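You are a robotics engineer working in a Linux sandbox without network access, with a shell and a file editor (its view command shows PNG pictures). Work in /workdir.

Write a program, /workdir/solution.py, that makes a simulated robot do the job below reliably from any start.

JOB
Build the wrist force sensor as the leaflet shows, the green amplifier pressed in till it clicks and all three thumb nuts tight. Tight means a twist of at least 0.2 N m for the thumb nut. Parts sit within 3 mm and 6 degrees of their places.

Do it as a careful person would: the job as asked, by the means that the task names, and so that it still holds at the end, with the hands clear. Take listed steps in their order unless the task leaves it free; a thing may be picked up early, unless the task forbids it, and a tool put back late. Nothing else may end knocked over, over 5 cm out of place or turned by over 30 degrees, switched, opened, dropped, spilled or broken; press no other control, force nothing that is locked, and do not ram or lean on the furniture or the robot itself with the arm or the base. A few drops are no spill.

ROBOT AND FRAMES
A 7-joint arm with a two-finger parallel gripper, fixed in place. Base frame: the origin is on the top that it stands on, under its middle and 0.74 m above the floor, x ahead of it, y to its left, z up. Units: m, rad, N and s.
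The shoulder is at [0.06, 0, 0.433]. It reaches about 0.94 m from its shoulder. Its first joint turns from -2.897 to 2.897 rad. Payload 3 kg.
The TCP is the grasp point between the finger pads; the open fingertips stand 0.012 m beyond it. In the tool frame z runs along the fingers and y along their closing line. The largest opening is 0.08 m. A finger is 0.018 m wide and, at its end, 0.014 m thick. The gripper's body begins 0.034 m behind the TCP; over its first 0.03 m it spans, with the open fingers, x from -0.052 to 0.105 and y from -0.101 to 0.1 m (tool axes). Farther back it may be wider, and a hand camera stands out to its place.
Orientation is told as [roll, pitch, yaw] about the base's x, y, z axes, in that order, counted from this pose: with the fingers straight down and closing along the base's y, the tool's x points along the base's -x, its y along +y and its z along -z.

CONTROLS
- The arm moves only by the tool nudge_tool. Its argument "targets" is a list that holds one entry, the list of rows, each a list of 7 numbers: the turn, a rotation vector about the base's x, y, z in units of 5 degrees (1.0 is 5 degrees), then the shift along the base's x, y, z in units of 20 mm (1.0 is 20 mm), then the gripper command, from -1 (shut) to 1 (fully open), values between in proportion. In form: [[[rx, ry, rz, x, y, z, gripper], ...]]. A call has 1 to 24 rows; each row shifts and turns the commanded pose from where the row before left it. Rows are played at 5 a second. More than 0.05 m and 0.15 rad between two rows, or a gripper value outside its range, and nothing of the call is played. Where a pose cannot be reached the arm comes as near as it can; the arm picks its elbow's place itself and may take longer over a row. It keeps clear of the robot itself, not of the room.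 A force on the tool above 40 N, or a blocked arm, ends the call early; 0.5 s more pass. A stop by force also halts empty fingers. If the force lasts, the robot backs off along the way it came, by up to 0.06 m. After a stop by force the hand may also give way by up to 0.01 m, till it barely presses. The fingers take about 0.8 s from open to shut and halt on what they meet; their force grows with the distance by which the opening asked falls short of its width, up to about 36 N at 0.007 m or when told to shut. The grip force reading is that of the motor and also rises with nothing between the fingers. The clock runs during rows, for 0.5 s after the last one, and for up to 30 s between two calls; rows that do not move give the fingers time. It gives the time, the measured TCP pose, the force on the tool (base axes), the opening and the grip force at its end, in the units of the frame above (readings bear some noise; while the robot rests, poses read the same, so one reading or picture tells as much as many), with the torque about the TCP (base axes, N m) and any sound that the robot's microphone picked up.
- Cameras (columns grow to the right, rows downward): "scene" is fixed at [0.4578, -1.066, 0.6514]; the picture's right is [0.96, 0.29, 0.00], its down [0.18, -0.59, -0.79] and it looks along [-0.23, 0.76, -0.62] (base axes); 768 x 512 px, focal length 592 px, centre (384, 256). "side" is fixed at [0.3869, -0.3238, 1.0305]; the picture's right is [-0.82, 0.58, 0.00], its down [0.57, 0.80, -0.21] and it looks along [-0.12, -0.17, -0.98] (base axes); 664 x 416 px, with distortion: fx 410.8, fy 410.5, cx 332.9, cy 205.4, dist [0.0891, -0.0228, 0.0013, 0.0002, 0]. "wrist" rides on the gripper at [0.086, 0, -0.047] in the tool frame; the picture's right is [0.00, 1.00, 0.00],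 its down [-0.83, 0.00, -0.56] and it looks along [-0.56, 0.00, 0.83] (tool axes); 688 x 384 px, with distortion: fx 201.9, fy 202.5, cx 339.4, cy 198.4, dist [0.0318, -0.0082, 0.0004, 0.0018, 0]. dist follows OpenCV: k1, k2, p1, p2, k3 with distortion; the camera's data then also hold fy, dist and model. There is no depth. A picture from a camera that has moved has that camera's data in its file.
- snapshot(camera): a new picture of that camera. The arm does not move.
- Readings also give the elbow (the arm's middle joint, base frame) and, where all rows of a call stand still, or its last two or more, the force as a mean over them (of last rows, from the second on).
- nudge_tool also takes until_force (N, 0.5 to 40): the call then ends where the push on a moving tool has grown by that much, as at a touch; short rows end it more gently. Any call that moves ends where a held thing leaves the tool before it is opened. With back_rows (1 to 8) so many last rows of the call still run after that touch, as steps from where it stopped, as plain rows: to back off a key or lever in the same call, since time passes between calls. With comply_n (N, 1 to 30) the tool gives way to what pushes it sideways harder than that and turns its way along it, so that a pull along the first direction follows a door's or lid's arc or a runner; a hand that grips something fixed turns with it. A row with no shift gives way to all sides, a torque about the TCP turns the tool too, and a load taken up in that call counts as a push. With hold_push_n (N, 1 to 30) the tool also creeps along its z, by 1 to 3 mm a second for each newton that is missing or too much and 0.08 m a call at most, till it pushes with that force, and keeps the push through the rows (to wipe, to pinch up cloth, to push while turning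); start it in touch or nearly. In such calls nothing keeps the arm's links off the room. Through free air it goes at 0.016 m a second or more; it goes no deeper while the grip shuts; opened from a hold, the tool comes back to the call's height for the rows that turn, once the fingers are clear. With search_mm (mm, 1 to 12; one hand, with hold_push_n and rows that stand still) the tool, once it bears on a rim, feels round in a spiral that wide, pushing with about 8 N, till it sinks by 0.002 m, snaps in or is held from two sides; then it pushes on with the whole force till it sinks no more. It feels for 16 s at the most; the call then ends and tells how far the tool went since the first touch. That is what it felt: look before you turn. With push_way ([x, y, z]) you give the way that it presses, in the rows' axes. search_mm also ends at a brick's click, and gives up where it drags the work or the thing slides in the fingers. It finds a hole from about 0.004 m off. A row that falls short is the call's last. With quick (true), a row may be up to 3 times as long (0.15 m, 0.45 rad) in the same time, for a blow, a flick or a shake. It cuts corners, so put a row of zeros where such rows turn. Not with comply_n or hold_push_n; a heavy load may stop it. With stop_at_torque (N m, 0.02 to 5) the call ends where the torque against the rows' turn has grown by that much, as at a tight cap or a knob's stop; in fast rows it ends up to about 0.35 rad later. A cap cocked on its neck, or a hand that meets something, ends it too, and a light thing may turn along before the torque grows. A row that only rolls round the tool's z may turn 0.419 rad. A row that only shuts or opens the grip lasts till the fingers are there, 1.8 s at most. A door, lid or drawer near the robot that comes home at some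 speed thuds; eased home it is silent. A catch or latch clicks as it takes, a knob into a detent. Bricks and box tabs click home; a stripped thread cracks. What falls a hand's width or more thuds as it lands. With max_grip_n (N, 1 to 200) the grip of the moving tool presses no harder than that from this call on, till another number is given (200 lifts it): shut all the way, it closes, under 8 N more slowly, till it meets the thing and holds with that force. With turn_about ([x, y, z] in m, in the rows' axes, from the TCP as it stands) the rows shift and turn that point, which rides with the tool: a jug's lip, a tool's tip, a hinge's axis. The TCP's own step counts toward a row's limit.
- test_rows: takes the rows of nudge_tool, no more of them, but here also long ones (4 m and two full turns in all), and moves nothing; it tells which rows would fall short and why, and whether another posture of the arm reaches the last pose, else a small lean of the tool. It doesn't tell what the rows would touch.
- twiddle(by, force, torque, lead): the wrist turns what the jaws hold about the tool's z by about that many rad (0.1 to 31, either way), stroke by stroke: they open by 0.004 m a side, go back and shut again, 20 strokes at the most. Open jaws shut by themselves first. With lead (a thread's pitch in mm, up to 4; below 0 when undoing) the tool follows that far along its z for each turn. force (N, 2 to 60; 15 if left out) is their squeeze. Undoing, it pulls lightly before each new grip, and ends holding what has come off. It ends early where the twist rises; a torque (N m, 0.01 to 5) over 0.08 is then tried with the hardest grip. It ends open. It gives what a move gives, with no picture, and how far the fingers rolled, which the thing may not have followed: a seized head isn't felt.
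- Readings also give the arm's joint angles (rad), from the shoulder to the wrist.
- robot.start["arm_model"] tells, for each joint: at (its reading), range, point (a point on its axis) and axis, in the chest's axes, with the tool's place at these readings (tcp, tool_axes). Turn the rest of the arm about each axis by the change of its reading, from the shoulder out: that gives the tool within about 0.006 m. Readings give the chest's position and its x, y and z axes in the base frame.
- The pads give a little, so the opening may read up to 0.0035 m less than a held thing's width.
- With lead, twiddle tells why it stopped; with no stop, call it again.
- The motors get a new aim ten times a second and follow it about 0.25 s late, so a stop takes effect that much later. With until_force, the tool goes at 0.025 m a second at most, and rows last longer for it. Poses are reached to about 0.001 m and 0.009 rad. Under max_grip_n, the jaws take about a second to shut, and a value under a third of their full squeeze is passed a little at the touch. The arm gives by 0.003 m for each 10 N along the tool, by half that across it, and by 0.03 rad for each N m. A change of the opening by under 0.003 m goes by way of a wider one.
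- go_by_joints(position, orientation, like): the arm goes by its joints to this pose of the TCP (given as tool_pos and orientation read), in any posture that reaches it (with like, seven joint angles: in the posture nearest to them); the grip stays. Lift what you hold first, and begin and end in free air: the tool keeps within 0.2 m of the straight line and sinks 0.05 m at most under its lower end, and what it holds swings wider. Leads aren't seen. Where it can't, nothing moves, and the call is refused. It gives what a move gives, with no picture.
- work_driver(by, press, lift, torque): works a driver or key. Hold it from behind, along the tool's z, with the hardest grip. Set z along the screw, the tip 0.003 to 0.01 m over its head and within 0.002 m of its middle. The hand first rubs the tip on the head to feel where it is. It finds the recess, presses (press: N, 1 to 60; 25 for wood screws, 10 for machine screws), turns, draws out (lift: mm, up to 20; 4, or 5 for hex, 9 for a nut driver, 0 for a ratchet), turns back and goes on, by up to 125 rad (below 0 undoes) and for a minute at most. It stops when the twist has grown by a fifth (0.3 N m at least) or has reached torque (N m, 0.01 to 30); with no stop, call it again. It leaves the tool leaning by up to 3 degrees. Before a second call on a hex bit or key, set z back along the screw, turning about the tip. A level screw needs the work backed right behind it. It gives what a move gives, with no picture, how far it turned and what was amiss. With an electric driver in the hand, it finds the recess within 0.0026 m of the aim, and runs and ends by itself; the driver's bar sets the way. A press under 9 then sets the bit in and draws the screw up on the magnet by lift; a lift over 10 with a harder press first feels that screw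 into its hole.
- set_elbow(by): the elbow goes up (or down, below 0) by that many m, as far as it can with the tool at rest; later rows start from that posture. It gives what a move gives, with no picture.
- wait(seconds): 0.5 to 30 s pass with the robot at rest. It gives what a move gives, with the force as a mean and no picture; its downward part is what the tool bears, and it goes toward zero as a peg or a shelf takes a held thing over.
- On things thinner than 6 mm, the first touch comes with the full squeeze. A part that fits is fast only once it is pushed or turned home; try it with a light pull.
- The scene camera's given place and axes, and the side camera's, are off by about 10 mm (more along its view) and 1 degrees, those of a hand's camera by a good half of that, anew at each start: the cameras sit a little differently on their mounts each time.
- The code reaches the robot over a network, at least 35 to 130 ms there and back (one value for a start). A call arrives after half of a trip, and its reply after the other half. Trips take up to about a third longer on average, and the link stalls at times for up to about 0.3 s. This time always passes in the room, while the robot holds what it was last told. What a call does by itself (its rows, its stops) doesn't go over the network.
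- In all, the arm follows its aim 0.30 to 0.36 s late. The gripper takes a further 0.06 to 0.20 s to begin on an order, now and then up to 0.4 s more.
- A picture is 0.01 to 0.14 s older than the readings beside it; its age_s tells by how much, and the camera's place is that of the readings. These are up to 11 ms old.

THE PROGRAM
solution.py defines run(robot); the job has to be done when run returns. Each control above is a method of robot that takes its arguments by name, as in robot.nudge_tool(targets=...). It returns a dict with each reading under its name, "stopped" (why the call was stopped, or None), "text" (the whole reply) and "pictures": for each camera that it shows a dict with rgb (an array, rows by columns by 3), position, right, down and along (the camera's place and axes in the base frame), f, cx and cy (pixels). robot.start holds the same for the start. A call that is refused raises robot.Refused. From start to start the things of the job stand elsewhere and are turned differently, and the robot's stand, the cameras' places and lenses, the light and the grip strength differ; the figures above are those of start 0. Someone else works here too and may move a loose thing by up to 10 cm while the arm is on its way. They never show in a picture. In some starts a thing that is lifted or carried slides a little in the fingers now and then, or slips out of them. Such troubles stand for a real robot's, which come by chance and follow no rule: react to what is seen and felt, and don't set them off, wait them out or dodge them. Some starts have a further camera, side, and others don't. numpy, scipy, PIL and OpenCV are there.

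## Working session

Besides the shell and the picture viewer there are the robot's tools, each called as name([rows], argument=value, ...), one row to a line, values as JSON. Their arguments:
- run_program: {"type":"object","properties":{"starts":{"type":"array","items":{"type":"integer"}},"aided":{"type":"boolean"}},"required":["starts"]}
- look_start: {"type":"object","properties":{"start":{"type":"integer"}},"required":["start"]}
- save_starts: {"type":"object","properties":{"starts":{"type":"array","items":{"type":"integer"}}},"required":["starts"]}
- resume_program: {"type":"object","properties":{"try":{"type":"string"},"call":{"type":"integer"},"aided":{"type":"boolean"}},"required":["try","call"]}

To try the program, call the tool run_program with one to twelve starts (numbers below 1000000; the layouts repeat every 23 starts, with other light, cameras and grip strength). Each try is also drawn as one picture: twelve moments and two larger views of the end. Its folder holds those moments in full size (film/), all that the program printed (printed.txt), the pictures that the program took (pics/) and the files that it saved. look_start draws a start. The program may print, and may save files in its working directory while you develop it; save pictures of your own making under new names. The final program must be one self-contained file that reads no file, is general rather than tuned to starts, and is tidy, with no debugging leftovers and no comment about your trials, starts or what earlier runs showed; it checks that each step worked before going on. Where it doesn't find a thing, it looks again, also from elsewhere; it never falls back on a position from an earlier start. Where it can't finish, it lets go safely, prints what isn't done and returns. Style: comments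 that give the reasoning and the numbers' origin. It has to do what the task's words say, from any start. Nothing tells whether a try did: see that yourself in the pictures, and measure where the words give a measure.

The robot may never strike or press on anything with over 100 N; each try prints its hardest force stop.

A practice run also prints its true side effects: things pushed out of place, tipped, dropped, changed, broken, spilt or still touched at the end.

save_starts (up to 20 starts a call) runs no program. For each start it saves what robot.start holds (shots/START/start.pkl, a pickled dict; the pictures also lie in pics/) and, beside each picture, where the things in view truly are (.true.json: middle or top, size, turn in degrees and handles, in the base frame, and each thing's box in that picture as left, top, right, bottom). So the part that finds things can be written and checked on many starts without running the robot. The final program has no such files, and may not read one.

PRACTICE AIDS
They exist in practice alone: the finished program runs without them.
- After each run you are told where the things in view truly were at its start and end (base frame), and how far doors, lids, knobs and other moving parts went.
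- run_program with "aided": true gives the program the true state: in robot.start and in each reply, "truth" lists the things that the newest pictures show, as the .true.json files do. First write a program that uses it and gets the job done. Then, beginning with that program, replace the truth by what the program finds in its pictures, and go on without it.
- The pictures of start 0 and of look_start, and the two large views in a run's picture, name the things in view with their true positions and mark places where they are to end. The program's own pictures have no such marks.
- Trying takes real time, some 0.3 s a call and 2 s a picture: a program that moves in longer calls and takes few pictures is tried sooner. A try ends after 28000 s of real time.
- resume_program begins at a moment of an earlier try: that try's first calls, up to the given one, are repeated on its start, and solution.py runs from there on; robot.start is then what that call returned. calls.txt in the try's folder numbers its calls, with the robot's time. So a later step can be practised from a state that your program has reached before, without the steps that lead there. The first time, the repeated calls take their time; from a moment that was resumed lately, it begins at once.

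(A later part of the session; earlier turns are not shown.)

```bash
cd /workdir && wc -l src/*.py dev.py inject.py && cat mk.sh && cat src/10_head.py src/15_parts.py
```

```text
   60 src/10_head.py
  141 src/15_parts.py
  284 src/20_arm.py
   94 src/30_view.py
  104 src/35_fit.py
  127 src/40_find.py
  131 src/45_stray.py
  167 src/50_bench.py
  166 src/60_plan.py
  375 src/70_build.py
   36 dev.py
   36 inject.py
 1721 total
cd /workdir; cat src/*.py dev.py > solution.py
python - "$1" <<'P'
import pickle,sys
S={i:pickle.load(open(f'/workdir/shots/{i}/start.pkl','rb'))['tool_pos'] for i in range(23)}
open('/workdir/solution.py','a').write(open('/workdir/inject.py').read().replace('__STARTS__',repr(S)).replace('__INJECT__',sys.argv[1] or '{}'))
P
python -m py_compile solution.py
"""Builds the wrist force sensor in the leaflet's order.

The hand's camera finds the flange and the parts. Each part is measured again from close by, carried
low and round the sensor, and set in by feel; then the step is checked. A part that gets away is
looked for, stood upright on the bench and taken again.
"""
from dataclasses import dataclass
from functools import cache, cached_property
from itertools import islice

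import cv2
import numpy as np
from scipy.optimize import least_squares
from scipy.spatial.transform import Rotation

MM = 0.001
DEG = np.pi / 180
UP = np.array([0.0, 0.0, 1.0])


class Trouble(Exception):
    """The work cannot go on; the text says what is amiss."""


class Dropped(Exception):
    """The part has left the fingers."""


def wrap(angle, period=2 * np.pi):
    return (angle + period / 2) % period - period / 2


def heading(angle):
    return np.array([np.cos(angle), np.sin(angle)])


def bearing(origin, p):
    return np.arctan2(p[1] - origin[1], p[0] - origin[0])


def apart(a, b):
    """Distance in plan."""
    return float(np.hypot(a[0] - b[0], a[1] - b[1]))


def point(xy, z):
    return np.array([xy[0], xy[1], z])


def spun(yaw):
    return Rotation.from_euler("z", yaw).as_matrix()


def arc(origin, a, b, step, long_way=False):
    """Places from a to b, about step apart, that go round the origin."""
    first, turn = bearing(origin, a), wrap(bearing(origin, b) - bearing(origin, a))
    turn -= long_way * np.copysign(2 * np.pi, turn)
    radii = apart(a, origin), apart(b, origin)
    count = int(np.ceil(np.hypot(radii[1] - radii[0], max(radii) * turn) / step)) + 1
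    return origin + (np.linspace(*radii, count) * heading(first + np.linspace(0, turn, count))).T


# ---------------------------------------------------------------- the kit

# Sizes as measured in close pictures and with the fingers; heights count from the bench.
RIM_R, RIM_Z = 66 * MM, 15.5 * MM            # the flange's metal rim
DISC_R, DISC_Z = 55 * MM, 21.7 * MM          # the black disc on it
SOCKET_HALF, SOCKET_Z = 13 * MM, 26 * MM     # middle line of the cream socket's frame
STUD_CIRCLE, STUD_R, STUD_Z = 42 * MM, 4 * MM, 78 * MM
POCKET_CIRCLE = 38 * MM                      # the pockets lie midway between the studs
THIRDS = np.arange(3) * 120 * DEG
RING_WALL = 58.1 * MM                        # radius of the middle of the ring's wall
BOSS_Z, PIN_Z = 21 * MM, 25 * MM             # the tops of the plate's boss and of a cell's pin
BORE_R = 4.8 * MM                            # the holes in the plate and the bushes
NUT_HOME = 68 * MM                           # a tight nut's foot, on the bush
PITCH = 1.25                                 # mm, the usual one for the studs' 8 mm


@dataclass(frozen=True)
class Kind:
    name: str
    colour: str
    radius: float    # of the body
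    height: float    # of the body, without a pin or boss
    width: float     # where the fingers take it
    grip: float      # height of the fingertips over its foot
    entry: float     # height of its foot where it meets its place in the sensor
    seat: float      # height of its foot when it is set in


# Each grip is as low as it can be with the hand's body, which begins 46 mm behind the fingertips,
# still above the studs when the part is seated. So a cell goes by its pin.
AMPLIFIER = Kind("amplifier", "green", *np.array([12.5, 16, 21, 8.5, 26, 22]) * MM)
CELL = Kind("load cell", "metal", *np.array([12.7, 16, 8, 18, 22, 16]) * MM)
CAP = Kind("load cap", "yellow", *np.array([8.5, 11.5, 18, 3, 41, 34]) * MM)
RING = Kind("housing ring", "blue", *np.array([60.3, 30, 4.3, 20, 22, 16]) * MM)
PLATE = Kind("tool plate", "metal", *np.array([60.8, 7, 29.4, 10, 78, 46]) * MM)
BUSH = Kind("preload bush", "yellow", *np.array([9.8, 14.7, 20, 4, 78, 53]) * MM)
NUT = Kind("thumb nut", "black", *np.array([12.4, 16, 26, 4, 78, 76]) * MM)
KINDS = (AMPLIFIER, CELL, CAP, RING, PLATE, BUSH, NUT)
LARGE = (RING, PLATE)

# Half sections, from the middle of the foot round to the top: radius and height in mm, and whether
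# the stretch up to that corner is a marking: the chip, the red band, a hole.
SECTIONS = {
    AMPLIFIER: [(0, 0, 0), (10.5, 0, 0), (10.5, 16, 0), (4.6, 16, 0), (0, 16, 1)],
    CELL: [(0, 0, 0), (12.7, 0, 0), (12.7, 9.5, 0), (12.7, 15, 1), (12, 16, 0), (4, 16, 0), (4, 25, 0), (0, 25, 0)],
    CAP: [(0, 0, 0), (4.3, 0, 1), (8.5, 0, 0), (8.5, 11.5, 0), (0, 11.5, 0)],
    RING: [(56, 0, 0), (60.3, 0, 0), (60.3, 30, 0), (56, 30, 0), (56, 0, 0)],
    PLATE: [(0, 0, 0), (60.8, 0, 0), (60.8, 7, 0), (14.7, 7, 0), (14.7, 21, 0), (0, 21, 0)],
    BUSH: [(0, 0, 0), (4.8, 0, 1), (9.8, 0, 0), (9.8, 14.7, 0), (4.8, 14.7, 0), (0, 14.7, 1)],
    NUT: [(0, 0, 0), (9, 0, 0), (9, 4, 0), (12.6, 4, 0), (12.6, 16, 0), (0, 16, 0)],
}


def rounds(kind):
    """Points round a part's axis at unit radius, and the outward direction at each."""
    count = 48 if kind in LARGE else 20
    unit = np.c_[heading((np.arange(count) + 0.5) * 2 * np.pi / count).T, np.zeros(count)]
    if kind is AMPLIFIER:   # it is square
        unit = unit / abs(unit).max(1, keepdims=True)
        return unit, np.trunc(unit * 1.01)
    return unit, unit


@cache
def skin(kind):
    """Patches of a part's surface, from the middle of its body: places, normals times area, and markings."""
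    unit, outward = rounds(kind)
    places, normals, marks = [], [], []
    for (r0, z0, _), (r1, z1, marked) in zip(SECTIONS[kind], SECTIONS[kind][1:]):
        steps = int(np.ceil(np.hypot(r1 - r0, z1 - z0) / (12 if kind in LARGE else 4)))
        for share in (np.arange(steps) + 0.5) / steps:
            r, z = r0 + share * (r1 - r0), z0 + share * (z1 - z0)
            places.append((r * unit + z * UP) * MM - kind.height / 2 * UP)
            normals.append(((z1 - z0) * outward - (r1 - r0) * UP) * 2 * np.pi * r / len(unit) / steps)
            marks += [marked] * len(unit)
    return np.concatenate(places), np.concatenate(normals), np.array(marks, bool)


@cache
def rims(kind):
    """Points on a part's round edges, without the hollow ones: places, and the normals of the faces on both sides."""
    unit, outward = rounds(kind)
    section = np.array(SECTIONS[kind] + SECTIONS[kind][1:2] * (kind is RING))[:, :2] * MM
    ways = np.diff(section, axis=0)
    edges = [[r * unit + (z - kind.height / 2) * UP, a[1] * outward - a[0] * UP, b[1] * outward - b[0] * UP]
             for (r, z), a, b in zip(section[1:], ways, ways[1:]) if a[0] * b[1] >= a[1] * b[0]]
    return np.concatenate(edges, axis=1)


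@dataclass(eq=False)
class Part:
    """A part and its pose: the middle of its body, and its axes, of which z points to its top."""
    kind: Kind
    middle: np.ndarray
    axes: np.ndarray
    detail: float = 0.0   # how large it showed when last seen, in pixels to the metre

    @property
    def xy(self):
        return self.middle[:2]

    @property
    def yaw(self):
        return bearing((0, 0), self.axes[:, 0])

    @property
    def tilt(self):
        return np.arccos(np.clip(self.axes[2, 2], -1, 1))

    @property
    def foot(self):
        return self.points[:, 2].min()

    @property
    def stands(self):
        """Whether it stands upright on the bench. No part can rest there at a small tilt."""
        return self.tilt < (5 if self.kind in LARGE else 25) * DEG and self.middle[2] < self.kind.height / 2 + 3 * MM

    @cached_property
    def points(self):
        return self.middle + np.r_[skin(self.kind)[0], rims(self.kind)[0]] @ self.axes.T

    @cached_property
    def tubes(self):
        """Upright tubes that enclose its body, and its pin or boss: place, inner and outer radius, top."""
        beyond = (self.points - self.middle) @ self.axes[:, 2] > self.kind.height / 2 + 0.1 * MM
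        tubes = []
        for points in filter(len, (self.points[~beyond], self.points[beyond])):
            xy = points[:, :2].mean(0)
            radius = np.hypot(*(points[:, :2] - xy).T)
            tubes.append((xy, radius.min() * (self.kind is RING), radius.max(), points[:, 2].max()))
        return tubes

    def moved(self, shift, turn):
        return Part(self.kind, shift + turn @ self.middle, turn @ self.axes)


def standing(kind, xy, yaw=0.0, foot=0.0):
    return Part(kind, point(xy, foot + kind.height / 2), spun(yaw))
```

```bash
cd /workdir && cat src/20_arm.py
```

```text
# ---------------------------------------------------------------- the arm

FINGERS_DOWN = np.diag([-1.0, 1.0, -1.0])   # the tool's axes at orientation zero
SHOULDER = np.array([0.06, 0.0])
TIP = 12 * MM        # the fingertips stand this far beyond the TCP
TRAVEL_Z = 0.135     # TCP height at which a held part clears the studs and the robot's stand
HOVER_Z = 0.095      # TCP height at which the empty fingers just clear the studs
GATE = 0.35          # from this radius on, every posture reaches and the hand can spin freely


def attitude(yaw, lean=0.0):
    """Tool axes with a level closing line. A lean above zero raises the camera."""
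    return Rotation.from_euler("yz", np.transpose([lean, yaw])).as_matrix() @ FINGERS_DOWN


def yaw_and_lean(axes):
    yaw = np.arctan2(-axes[0, 1], axes[1, 1])
    return np.array([yaw, np.arctan2(-axes[:2, 2] @ heading(yaw), -axes[2, 2])])


def polar(p):
    return apart(p, SHOULDER), bearing(SHOULDER, p)


def gate(p, reach=GATE):
    """The nearest place, p itself or outward of it, from which the arm may travel."""
    radius, angle = polar(p)
    return point(SHOULDER + max(radius, reach) * heading(angle), p[2])


def rolled(joints):
    return abs(joints[4]) > 1.5


def over(p, joints):
    """Where the arm arrives for p. With the forearm rolled, it can come straight down anywhere."""
    above = point(p, max(p[2], TRAVEL_Z))
    return above if rolled(joints) else gate(above)


class Kinematics:
    """The arm's model, used to choose postures that stay off the joints' ends and the walls."""

    def __init__(self, start):
        model = start["arm_model"]
        chest = np.array(start["chest position"])
        self.home = np.array(model["at"])
        self.low, self.high = np.array(model["range"]).T
        self.points = np.array(model["point"]) + chest
        self.axes = np.array(model["axis"]) / np.linalg.norm(model["axis"], axis=1)[:, None]
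        self.tcp = np.array(model["tcp"]) + chest
        self.tool = np.array(model["tool_axes"]).T
        self.open_side = polar(self.tcp)[1]   # a direction in which there is room for the elbow

    def forward(self, joints):
        """TCP, tool axes, Jacobian and elbow."""
        turns = Rotation.from_rotvec(self.axes * (joints - self.home)[:, None]).as_matrix()
        rot, shift = np.eye(3), np.zeros(3)
        axes, points = [], []
        for turn, axis, p in zip(turns, self.axes, self.points):
            axes.append(rot @ axis)
            points.append(rot @ p + shift)
            shift = shift + rot @ (p - turn @ p)
            rot = rot @ turn
        tcp = rot @ self.tcp + shift
        return tcp, rot @ self.tool, np.r_[np.cross(axes, tcp - points).T, np.transpose(axes)], points[3]

    def solve(self, p, axes, seed, pull=(1, 0.2, 2, 0.2, 3, 0.2, 0.2)):
        """Joints near seed for this pose, or None. The pull tells how closely each one keeps to its seed."""
        weight = np.array([1, 1, 1, 0.2, 0.2, 0.2])
        pull = np.diag(pull) * 2e-6
        joints = np.clip(seed, self.low, self.high)
        for _ in range(40):
            at, now, jacobian, _ = self.forward(joints)
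            error = weight * np.r_[p - at, Rotation.from_matrix(axes @ now.T).as_rotvec()]
            jacobian = jacobian * weight[:, None]
            step = np.linalg.solve(jacobian.T @ jacobian + pull + (0.02 * error @ error + 1e-7) * np.eye(7),
                                   jacobian.T @ error + pull @ (seed - joints))
            joints = np.clip(joints + step / max(1, np.abs(step).max() / 0.2), self.low, self.high)
            if np.abs(step).max() < 1e-3:
                break
        return joints if np.linalg.norm(error) < 2 * MM else None

    def safe(self, joints):
        """Whether the joints are off their ends, and the elbow is over the hand or towards the open side.

        The bench may stand against a wall, 0.07 m beyond the robot's stand, and the elbow is 0.2 m thick.
        """
        tcp, _, _, elbow = self.forward(joints)
        angles = np.linspace(polar(tcp)[1], self.open_side, 5)
        aside = abs((elbow[:2] - SHOULDER) @ heading(angles + 90 * DEG)).min()
        return aside < 0.1 and min((joints - self.low).min(), (self.high - joints).min()) > 0.08

    def seed(self, p, axes):
        """Roughly the plain posture: elbow up, and the wrist on the shoulder's side of the hand."""
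        angle, middle = polar(p)[1], (self.low[6] + self.high[6]) / 2
        return np.array([angle, 0.4, 0, 2.5, 0, 0.2, middle + wrap(angle - yaw_and_lean(axes)[0] - middle)])

    def chain(self, poses, joints):
        """The joints after nudges through these poses, or None. A nudge turns the joints as little as it can."""
        for p, axes in poses:
            joints = self.solve(p, axes, joints, pull=np.zeros(7))
            if joints is None or not self.safe(joints):
                return None
        return joints

    def posture(self, places, axes):
        """Joints over the first of these places, from which nudges reach them all, or None.

        The plain posture cannot come nearer than about 0.29 m. There the forearm is rolled to put
        the wrist outside, to that side for which the last joint can make up.
        """
        plain = self.seed(places[0], axes)
        roll = 2.3 * np.sign(plain[6] - (self.low[6] + self.high[6]) / 2)
        for seed in (plain, plain + roll * np.array([0, 0, 0, 0, 1, 0, -1])):
            above = over(places[0], seed)
            joints = self.solve(above, axes, seed)
            if joints is not None and rolled(joints) == rolled(seed):
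                if self.chain([(p, axes) for p in (above, *places)], joints) is not None:
                    return joints
        return None

    def unrolled(self, joints, reach=GATE):
        """The plain posture outside this rolled one, with the hand upright and turned much the same."""
        at, axes, *_ = self.forward(joints)
        seed = self.seed(at, axes)
        seed[6] = np.clip(joints[6] + joints[4], self.low[6] + 0.3, self.high[6] - 0.3)
        return self.solve(gate(at, reach), attitude(seed[0] - seed[6]), seed)

    def legs(self, first, last):
        """Cuts a move in or out into short legs, since a long one by the joints strays from its height."""
        start, goal = self.forward(first)[0], self.forward(last)[0]
        (r0, b0), (r1, b1) = polar(start), polar(goal)
        count = 1 if rolled(first) or rolled(last) else int(abs(r1 - r0) / 0.18) + 1
        for share in np.arange(1, count) / count:
            seed = first + share * (last - first)
            via = point(SHOULDER + (r0 + share * (r1 - r0)) * heading(b0 + share * (b1 - b0)), goal[2])
            joints = self.solve(via, self.forward(seed)[1], seed)
            yield seed if joints is None else joints
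        yield last


class Arm:
    """Keeps the commanded pose (aim), as the rows of a nudge count from it."""

    def __init__(self, robot):
        self.robot = robot
        self.kinematics = Kinematics(robot.start)
        self.reading = robot.start
        self.aim, self.aim_axes = self.at, self.axes
        self.jaw = 1.0
        self.holding = None   # the width of what the fingers hold
        self.snapped = False

    @property
    def at(self):
        return np.array(self.reading["tool_pos"])

    @property
    def axes(self):
        return Rotation.from_euler("xyz", self.reading["orientation"]).as_matrix() @ FINGERS_DOWN

    @property
    def joints(self):
        return np.array(self.reading["joint angles"])

    @property
    def width(self):
        return self.reading["gripper_width"]

    @property
    def force(self):
        return np.array(self.reading.get("mean force", self.reading["ft_force"]))

    def call(self, control, **arguments):
        self.reading = getattr(self.robot, control)(**arguments)
        text = self.reading["text"]
        self.snapped |= any("heard" in line and ("snap" in line or "click" in line) for line in text.splitlines())
        if self.reading["stopped"] or "out of reach" in text or "hold_push_n" in arguments:
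            self.aim, self.aim_axes = self.at, self.axes
        if self.holding and ("left the tool" in text or self.width < 0.4 * self.holding):
            self.holding = None
            raise Dropped
        return self.reading

    def follow(self, poses, step=0.025, still=0, **options):
        """Goes straight from pose to pose, step metres a row. Tells whether it got there unhindered."""
        rows, last, last_axes = [], self.aim, self.aim_axes
        for p, axes in poses:
            shift, turn = p - last, Rotation.from_matrix(axes @ last_axes.T).as_rotvec()
            count = int(np.ceil(max(np.linalg.norm(shift) / step, np.linalg.norm(turn) / 0.13) - 0.004))
            if count:
                rows += [[*(turn / count / (5 * DEG)).tolist(), *(shift / count / 0.02).tolist(), self.jaw]] * count
                last, last_axes = p, axes
        rows += [[0.0] * 6 + [self.jaw]] * still
        for first in range(0, len(rows), 24):
            reply = self.call("nudge_tool", targets=[rows[first:first + 24]], **options)
            if reply["stopped"] or "out of reach" in reply["text"]:
                return False
        self.aim, self.aim_axes = last, last_axes
        return True

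    def move(self, p, axes=None, **options):
        start, start_axes = self.aim, self.aim_axes
        if self.follow([(p, start_axes if axes is None else axes)], **options):
            return True
        if axes is None and "on the row's line" in self.reading["text"]:   # a touch leaves the aim on that line
            way = (p - start) / np.linalg.norm(p - start)
            self.aim, self.aim_axes = start + way * ((self.at - start) @ way), start_axes
        return False

    def shift(self, by, **options):
        return self.move(self.aim + by, **options)

    def rise(self, z):
        return self.move(point(self.aim, max(self.aim[2], z)))

    def settle(self, p):
        """The joints stick, and leave the tool up to 1 mm off its aim: aim off until it is there."""
        for _ in range(4):
            if apart(p, self.at) < 0.45 * MM or np.linalg.norm(self.force) > 4:
                break
            self.shift(0.6 * point(p - self.at, 0).clip(-2 * MM, 2 * MM), still=1)

    def roll(self, angle, step, **options):
        """Turns the hand about its own z, step radians a row. Tells whether it got there unhindered."""
        count = int(np.ceil(abs(angle) / step))
        turn = self.aim_axes[:, 2] * angle
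        self.aim_axes = Rotation.from_rotvec(turn).as_matrix() @ self.aim_axes
        row = [*(turn / count / (5 * DEG)).tolist(), 0.0, 0.0, 0.0, self.jaw]
        return not self.call("nudge_tool", targets=[[row] * count], **options)["stopped"]

    def pause(self, rows=2, **options):
        return self.call("nudge_tool", targets=[[[0.0] * 6 + [self.jaw]] * rows], **options)

    def open(self, opening):
        self.holding = None
        self.jaw = float(np.clip(opening / 0.04 - 1, -1, 1))
        self.pause()

    def grip(self, force):
        self.jaw = -1.0
        self.pause(max_grip_n=force)

    def swing(self, joints):
        """Goes by the joints to this posture, keeping its height."""
        if joints is None:
            return False
        for leg in self.kinematics.legs(self.joints, joints):
            p, axes, *_ = self.kinematics.forward(leg)
            orientation = Rotation.from_matrix(axes @ FINGERS_DOWN).as_euler("xyz")
            try:
                self.call("go_by_joints", position=p.tolist(), orientation=orientation.tolist(), like=leg.tolist())
            except self.robot.Refused:
                return False
            if self.reading["stopped"]:
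                return False
            self.aim, self.aim_axes = p, axes
        return True

    def unroll(self):
        """Brings the arm into the plain posture. Where that is refused, it tries higher up and farther out."""
        for reach in GATE + np.array([0, 0.03, 0.06]):
            if not rolled(self.joints) or self.swing(self.kinematics.unrolled(self.joints, reach)):
                return True
            self.rise(TRAVEL_Z)
        return False

    def withdraw(self, z):
        """Rises to z, and goes out to the gate in the plain posture. A rolled one cannot rise far."""
        return self.rise(TRAVEL_Z) and self.unroll() and self.move(gate(point(self.aim, max(z, self.aim[2]))))

    def travel(self, p, axes, joints, z=TRAVEL_Z):
        """Goes round the robot's foot, no lower than z, to a pose in free air by the posture chosen for it."""
        plain = self.kinematics.unrolled(joints) if rolled(joints) else joints
        if plain is None:
            return False
        place, turn, *_ = self.kinematics.forward(plain)
        z = max(z, place[2], self.aim[2])
        stages = [self.kinematics.solve(point(place, z), turn, plain)] if z > place[2] + 10 * MM else []
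        stages += [plain, joints] if rolled(joints) else [plain]
        return self.withdraw(z) and all(map(self.swing, stages)) and self.move(p, axes)
```

```bash
cd /workdir && cat src/50_bench.py src/60_plan.py
```

```text
# ---------------------------------------------------------------- what stands where

STAND = np.array([[-0.2, -0.135, 0.0], [0.147, 0.2, 0.1]])   # corners of the stand that carries the robot
KEEP_OFF = 15 * MM     # the arm's controller holds the gripper's body this far from it
MAP_CELL, MAP_HALF = 8 * MM, 0.64
TALLEST = 0.3          # nothing on the bench is as tall, not even the leaflet
SLOPE = 1.4            # the leaflet leans back by 0.19 m over its 0.265 m


def block(*corners):
    """Points about 8 mm apart on the edges of a hand's piece, from its (x, y, z) corners in mm."""
    return np.concatenate([np.linspace(a, b, int(np.linalg.norm(np.subtract(a, b)) / 8) + 2)
                           for a, b in zip(corners, corners[1:] + corners[:1])]) * MM


def slab(x0, x1, half, z):
    return block((x0, -half, z), (x1, -half, z), (x1, half, z), (x0, half, z))


# The hand in the tool's axes, from the robot's data and from pictures of it.
HAND_BODY = np.concatenate([slab(-15, 15, 101, -34), slab(-5, 5, 101, -34), slab(-19, 19, 101, -50),
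                            slab(-25, 25, 101, -72), slab(-30, 30, 101, -92), slab(-52, -34, 17, -43),
                            slab(-52, -34, 17, -64), slab(-52, -34, 17, -85), slab(-55, 55, 60, -130)])
HAND_CAMERA = np.concatenate([block((72, y, -47), (90, y, -37), (105, y, -55), (85, y, -75), (40, y, -100))
                              for y in (-14, 0, 14)])


def finger_points(opening):
    """The fingers are 14 mm thick at their ends and 26 mm at the hand."""
    gap = opening / MM / 2
    finger = np.concatenate([block((-9, gap, z), (9, gap, z), (9, gap + thick, z), (-9, gap + thick, z))
                             for z, thick in ((12, 14), (2, 15), (-10, 19), (-22, 24))])
    return np.concatenate([finger, finger * (1, -1, 1)])


def hand_points(opening):
    return np.concatenate([HAND_BODY, HAND_CAMERA, finger_points(opening)])


def stand_distance(points):
    """From the robot's stand; in plan if the points have no height."""
    low, high = STAND[:, :points.shape[-1]]
    return np.linalg.norm(np.maximum(np.maximum(low - points, points - high), 0), axis=-1)


class Bench:
    """The sensor as far as it is built, the loose parts, and a map of how high anything else may be."""

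    def __init__(self, centre, yaw):
        self.centre, self.yaw = centre, yaw
        self.fitted = []   # kind and number of each part in the sensor
        self.parts = []
        self.grid = level_grid(centre, MAP_HALF, MAP_CELL, 0)
        self.dark = np.zeros(self.grid.shape[:2], bool)
        self.heights = np.full(self.grid.shape[:2], TALLEST, np.float32)
        self.bare = self.clutter = None

    def seat(self, kind, number):
        """A part as it sits in the sensor. The number tells which pocket or stud."""
        yaw = self.yaw + THIRDS[number] + 60 * DEG * (kind in (CELL, CAP))
        radius = {CELL: POCKET_CIRCLE, CAP: POCKET_CIRCLE, BUSH: STUD_CIRCLE, NUT: STUD_CIRCLE}.get(kind, 0)
        foot = NUT_HOME if kind is NUT and (kind, number) in self.fitted else kind.seat
        return standing(kind, self.centre + radius * heading(yaw), yaw, foot)

    def known(self):
        return [self.seat(*place) for place in self.fitted] + self.parts

    def tubes(self, skip=None):
        """The flange and the parts as upright tubes: place, inner and outer radius, top."""
        flange = [(self.centre, 0, *size) for size in ((RIM_R, RIM_Z), (DISC_R, DISC_Z), (1.5 * SOCKET_HALF, SOCKET_Z))]
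        studs = [(self.centre + STUD_CIRCLE * heading(self.yaw + turn), 0, STUD_R, STUD_Z) for turn in THIRDS]
        return flange + studs + [tube for part in self.known() if part is not skip for tube in part.tubes]

    def hidden(self, view):
        """The pixels of the hand, and those of the sensor as it will be when it is built."""
        hidden = np.zeros(view.bench.shape, np.uint8)
        hidden[int(view.finger_row):] = 1
        shape = silhouette(view, self.centre, (RIM_R, 0), (RIM_R, RIM_Z), (DISC_R, NUT_HOME + NUT.height))
        return cv2.fillConvexPoly(hidden, shape.astype(np.int32), 1) > 0

    def forget_gone(self, view):
        """Strikes the parts off the list where this view shows the bare bench."""
        bare = cv2.erode((view.bench & ~self.hidden(view)).astype(np.uint8), np.ones((3, 3)))
        self.parts = [part for part in self.parts if view.sample(bare, part.points).mean() < 0.75]

    def notice(self, view):
        """Brings the list of parts up to date with this view."""
        self.forget_gone(view)
        for new in find_parts(view, self.hidden(view)):
            # No two parts stand within 20 mm of each other, and some kinds come only once.
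            same = [old for old in self.parts if apart(old.xy, new.xy) < 0.02 and old.kind is not RING is not new.kind
                    or old.kind is new.kind and old.kind in (AMPLIFIER, *LARGE)]
            if all(new.detail > 0.8 * old.detail or apart(old.xy, new.xy) > 0.02 for old in same):
                self.parts = [part for part in self.parts if part not in same] + [new]

    def map_clutter(self, views):
        """Wherever a ray runs on to the bare bench, nothing stands as high as that ray."""
        for view in views:
            shown = np.arange(len(view.bench))[:, None] < view.finger_row
            self.dark |= view.sample(((view.warm < -0.12) | (view.bright < -0.6)) & shown, self.grid) > 0.5
            for z in (0.0, 0.03, 0.05, 0.07, 0.1, 0.14, 0.2):
                self.heights[(view.sample(view.bench & shown, self.grid + z * UP) > 0.9) & (self.heights > z)] = z
        # The kit's own parts, and what they hide, are accounted for one by one.
        for xy, radius in [(self.centre, RIM_R)] + [(part.xy, part.kind.radius) for part in self.parts]:
            self.heights[self.distance(xy) < max(radius + 10 * MM, 35 * MM)] = 0
        self.bare = cv2.morphologyEx((self.heights == 0).astype(np.uint8), cv2.MORPH_OPEN, np.ones((5, 5)))
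        top = max(cv2.findContours(self.bare, cv2.RETR_EXTERNAL, cv2.CHAIN_APPROX_SIMPLE)[0], key=cv2.contourArea)
        top = cv2.erode(cv2.fillConvexPoly(np.zeros_like(self.bare), cv2.convexHull(top), 1), np.ones((3, 3)))
        # Beyond the bench's edge, dark is the floor; and the robot's stand is known.
        free = self.dark & (top == 0) | (stand_distance(self.grid[..., :2]) < 20 * MM)
        clutter = cv2.morphologyEx(np.where(free, 0, self.heights), cv2.MORPH_OPEN, np.ones((3, 3)))
        clutter = cv2.GaussianBlur(cv2.dilate(clutter, np.ones((3, 3))), (0, 0), 1)
        # What no ray passes over is the leaflet or lies behind it, and rises from its foot no more steeply.
        depth = cv2.distanceTransform((clutter > 0.02).astype(np.uint8), cv2.DIST_L2, 5) * MAP_CELL
        self.clutter = np.minimum(clutter, 0.02 + SLOPE * depth)

    def distance(self, xy):
        return np.linalg.norm(self.grid[..., :2] - xy, axis=2)

    def clutter_at(self, points):
        return read_pixels(self.clutter, (points[..., :2] - self.grid[0, 0, :2]) / MAP_CELL)

    def intrusion(self, points):
        """The share of these points that lie where something unknown may stand."""
        return np.clip((self.clutter_at(points) - points[:, 2]) / 0.02, 0, 1).mean()

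    def ceiling(self, a, b):
        """The tallest unknown thing that the hand, 0.11 m in radius, may pass on its way round the shoulder."""
        way = arc(SHOULDER, gate(a), gate(b), 0.03)
        return float(self.clutter[np.any([self.distance(xy) < 0.12 for xy in way], axis=0)].max(initial=0))

    def clearance(self, points, skip=None):
        """The least distance from these points to the sensor and to the loose parts."""
        least = 1.0
        for xy, inner, outer, top in self.tubes(skip):
            if apart(xy, points[0]) < 0.3:
                radius = np.hypot(*(points[:, :2] - xy).T)
                aside = np.maximum(radius - outer, inner - radius)
                least = min(least, np.hypot(aside.clip(0), (points[:, 2] - top).clip(0)).min())
        return least

    def lift_needed(self, points, margin):
        """How far each set of points has to rise to pass over everything by the margin.

        Someone may have moved a part unseen, so the tallest one, the ring, is reckoned with everywhere.
        """
        top = np.maximum(self.clutter_at(points), RING.height)
        top[stand_distance(points[..., :2]) < KEEP_OFF + 2 * MM] = STAND[1, 2] + KEEP_OFF
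        for xy, _, outer, height in self.tubes():
            if height > RING.height:
                top = np.maximum(top, height * (np.linalg.norm(points[..., :2] - xy, axis=-1) < outer + margin))
        return (top + margin - points[..., 2]).max(-1)

    def free_spots(self, kind, near):
        """Places on the bare bench within easy reach, the roomiest and nearest first."""
        room = cv2.distanceTransform(self.bare, cv2.DIST_L2, 5) * MAP_CELL
        for xy, _, outer, _ in self.tubes():
            room = np.minimum(room, self.distance(xy) - outer)
        reach = self.distance(SHOULDER)
        score = np.minimum(room - kind.radius, 0.08) - 0.1 * self.distance(near)
        score[(room < kind.radius + 15 * MM) | (reach < GATE + 0.02) | (reach > 0.66)] = -1
        while score.max() > -1:
            xy = self.grid.reshape(-1, 3)[score.argmax(), :2]
            score[self.distance(xy) < 0.05] = -1
            yield xy


# ---------------------------------------------------------------- choosing grasps and ways

# Leaning farther either way, the camera or the hand's back would reach the bench before the fingers.
LEANS = np.array([-25, -15, 0, 15, 30, 40, 50]) * DEG


@dataclass
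class Grasp:
    tcp: np.ndarray
    yaw: float
    lean: float
    width: float
    slack: float    # between each open finger and the part
    cost: float = 0.0
    joints: np.ndarray = None

    @property
    def axes(self):
        return attitude(self.yaw, self.lean)

    @property
    def opening(self):
        return self.width + 2 * self.slack

    @property
    def hover(self):
        """Where the hand comes in from, along the fingers, and takes its close look."""
        return self.tcp - self.axes[:, 2] * (max(HOVER_Z - self.tcp[2], 0.04) if self.lean == 0 else 0.09)


def tilts(axis):
    """How far a held part, with this axis in the tool's frame, is off upright at each of the leans."""
    return np.arccos(np.clip(attitude(0 * LEANS, LEANS)[:, 2] @ axis, -1, 1))


def closing_yaws(part):
    """The hand's yaws at which the pads meet the part squarely."""
    kind, axis = part.kind, part.axes[:, 2]
    if kind is AMPLIFIER:
        return [bearing((0, 0), face) + turn for face in part.axes.T if abs(face[2]) < 0.4
                for turn in (-90 * DEG, 90 * DEG)]
    if kind is PLATE and part.stands:   # so that the fingers end up at least 20 degrees from every stud
        return part.yaw + np.add.outer(np.arange(0, 360, 60), (-10, 0, 10)).ravel() * DEG
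    yaws = bearing((0, 0), axis) + np.arange(0, 360, 15) * DEG
    along = abs(axis[:2] @ heading(yaws + 90 * DEG))
    return yaws[(along < 0.18) | (along > 0.98)]


def grasps(part, lean):
    """Every way of taking the part with this lean: by its usual place if it is about upright, else by its middle."""
    kind = part.kind
    upright = part.tilt < 30 * DEG
    # The point 7 mm behind the fingertips goes on the part; their lowest corner sets the height.
    corner = 7 * MM * np.cos(lean) + 9 * MM * abs(np.sin(lean))
    for yaw in closing_yaws(part):
        axes = attitude(yaw, lean)
        if upright:
            tips = part.middle + (kind.grip - kind.height / 2) * part.axes[:, 2]
            anchor, width = tips + corner / part.axes[2, 2] * part.axes[:, 2], kind.width
        else:
            spread = part.points @ axes[:, 1]
            anchor, width = part.middle + (corner - 5 * MM) * UP, np.ptp(spread)
            anchor += ((spread.max() + spread.min()) / 2 - anchor @ axes[:, 1]) * axes[:, 1]
        for side in (1, -1) if kind is RING else (0,):   # the ring is taken by its wall
            tcp = anchor - (TIP - 7 * MM) * axes[:, 2] - side * RING_WALL * axes[:, 1]
            for slack in (5 * MM, 2.5 * MM):
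                yield Grasp(tcp, yaw, lean, width, slack, cost=0.3 * (slack < 3 * MM))


def rate(bench, grasp, part=None):
    """Adds the cost of tight quarters to the grasp. Tells whether the hand fits in at all."""
    way = np.linspace(grasp.tcp, grasp.hover, 7)[[0, 1, 2, 4, 6], None]
    fingers, body, camera = ((piece @ grasp.axes.T + way).reshape(-1, 3)
                             for piece in (finger_points(grasp.opening), HAND_BODY, HAND_CAMERA))
    bulk = np.concatenate([body, camera])
    room = min(stand_distance(body).min() - KEEP_OFF, stand_distance(np.r_[camera, fingers]).min() - 4 * MM,
               bulk[:, 2].min())
    if room > 1.5 * MM:
        room = min(room, bench.clearance(fingers, part), bench.clearance(bulk) - 2 * MM)
    grasp.cost += max(0, 1 - room / (10 * MM)) * 3 + 30 * bench.intrusion(bulk)
    return room > 1.5 * MM


def plan_grasp(bench, arm, part, yaw):
    """The best grasp within reach, or None.

    A standing part is taken with the hand upright if that fits in, as it must else be set down and taken
    again. A fallen one is taken so that leaning the hand the other way will bring it most nearly upright.
    Of grasps that are much alike, that one wins which is nearest to this yaw and to where the hand is.
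    """
    options = [grasp for lean in LEANS for grasp in grasps(part, lean)]
    for grasp in options:
        grasp.cost += 0.1 * abs(wrap(grasp.yaw - yaw)) + 0.4 * (apart(grasp.hover, arm.aim) > 0.02) + abs(grasp.lean)
        grasp.cost += 5 * (grasp.lean != 0) if part.stands else 10 * tilts(grasp.axes.T @ part.axes[:, 2]).min()
    best = None
    for grasp in sorted(options, key=lambda grasp: grasp.cost):
        least = best.cost if best else np.inf
        if grasp.cost < least and rate(bench, grasp, part) and grasp.cost < least:
            grasp.joints = arm.kinematics.posture((grasp.hover, grasp.tcp), grasp.axes)
            best = best if grasp.joints is None else grasp
    return best


def resting_places(bench, arm, held):
    """Poses in which the hand can put down what it holds, the most nearly upright ones first."""
    yaws = yaw_and_lean(arm.axes)[0] + np.array([0, 45, -45, 90, -90, 135, -135, 180]) * DEG
    for lean in LEANS[np.argsort(tilts(held.axes[:, 2]))[:3]]:
        lowest = (np.concatenate([held.points, finger_points(arm.width)]) @ attitude(0, lean)[2]).min()
        for _, xy in zip(range(8), bench.free_spots(held.kind, arm.at[:2])):
            for yaw in yaws:
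                place = Grasp(point(xy - attitude(yaw, lean)[:2] @ held.middle, -lowest), yaw, lean, arm.width, 6 * MM)
                if rate(bench, place) and place.cost < 2.6:
                    place.joints = arm.kinematics.posture((place.hover, place.tcp), place.axes)
                    if place.joints is not None:
                        yield place


def load_points(arm, held):
    return np.concatenate([hand_points(arm.width), held.points])


def margin_for(kind):
    """A part may slide 4 mm down the fingers; tilting by 5 degrees, a large one dips by 5 mm more."""
    return (12 if kind in LARGE else 6) * MM


def low_way(bench, arm, held, tcp, axes):
    """Poses that carry the held part, as low as is safe, to above this pose; or None.

    A part that slips from low down lands upright and near by. On the sensor it would be hard to get at, so
    the way keeps outside it, with the turn of the hand, and comes in from the nearest side.
    """
    step, radius = 18 * MM, RIM_R + held.kind.radius + 20 * MM
    start, goal = (arm.aim + arm.aim_axes @ held.middle)[:2], (tcp + axes @ held.middle)[:2]

    def outside(xy):
        side = xy if apart(xy, bench.centre) > 10 * MM else start
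        return bench.centre + max(radius, apart(xy, bench.centre)) * heading(bearing(bench.centre, side))

    first, last = yaw_and_lean(arm.aim_axes), yaw_and_lean(axes)
    direct = arc(SHOULDER, outside(start), outside(goal), step)
    within = np.flatnonzero(np.linalg.norm(direct - bench.centre, axis=1) < radius - 5 * MM)
    for long_way in (False, True)[:1 + bool(len(within))]:
        way = direct
        if len(within):
            detour = arc(bench.centre, outside(direct[within[0]]), outside(direct[within[-1]]), step, long_way)
            way = np.concatenate([direct[:within[0]], detour, direct[within[-1] + 1:]])
        out, inward = arc(SHOULDER, start, way[0], step)[:-1], arc(SHOULDER, way[-1], goal, step)[1:]
        turn = wrap(last - first)
        for turn in (turn, turn - (np.copysign(2 * np.pi, turn[0]), 0)):
            shares = np.linspace(0, 1, max(2, len(way), int(abs(turn).max() / 0.12) + 1))
            places = np.transpose([np.interp(shares, np.linspace(0, 1, len(way)), way[:, i]) for i in (0, 1)])
            places = np.concatenate([out, places, inward])
            attitudes = attitude(*(first + np.r_[[0] * len(out), shares, [1] * len(inward)][:, None] * turn).T)
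            tcps = np.c_[places - attitudes[:, :2] @ held.middle, np.zeros(len(places))]
            points = np.einsum("nij,mj->nmi", attitudes, load_points(arm, held)) + tcps[:, None]
            heights = bench.lift_needed(points, margin_for(held.kind))
            heights[0] = max(heights[0], arm.aim[2])
            rows = np.arange(len(heights))   # it climbs ahead of each obstacle, one step a row
            tcps[:, 2] = (heights - step * abs(rows[:, None] - rows)).max(1)
            poses = list(zip(tcps, attitudes))
            if arm.kinematics.chain(poses + [(tcp, axes)], arm.joints):
                return poses
    return None
```

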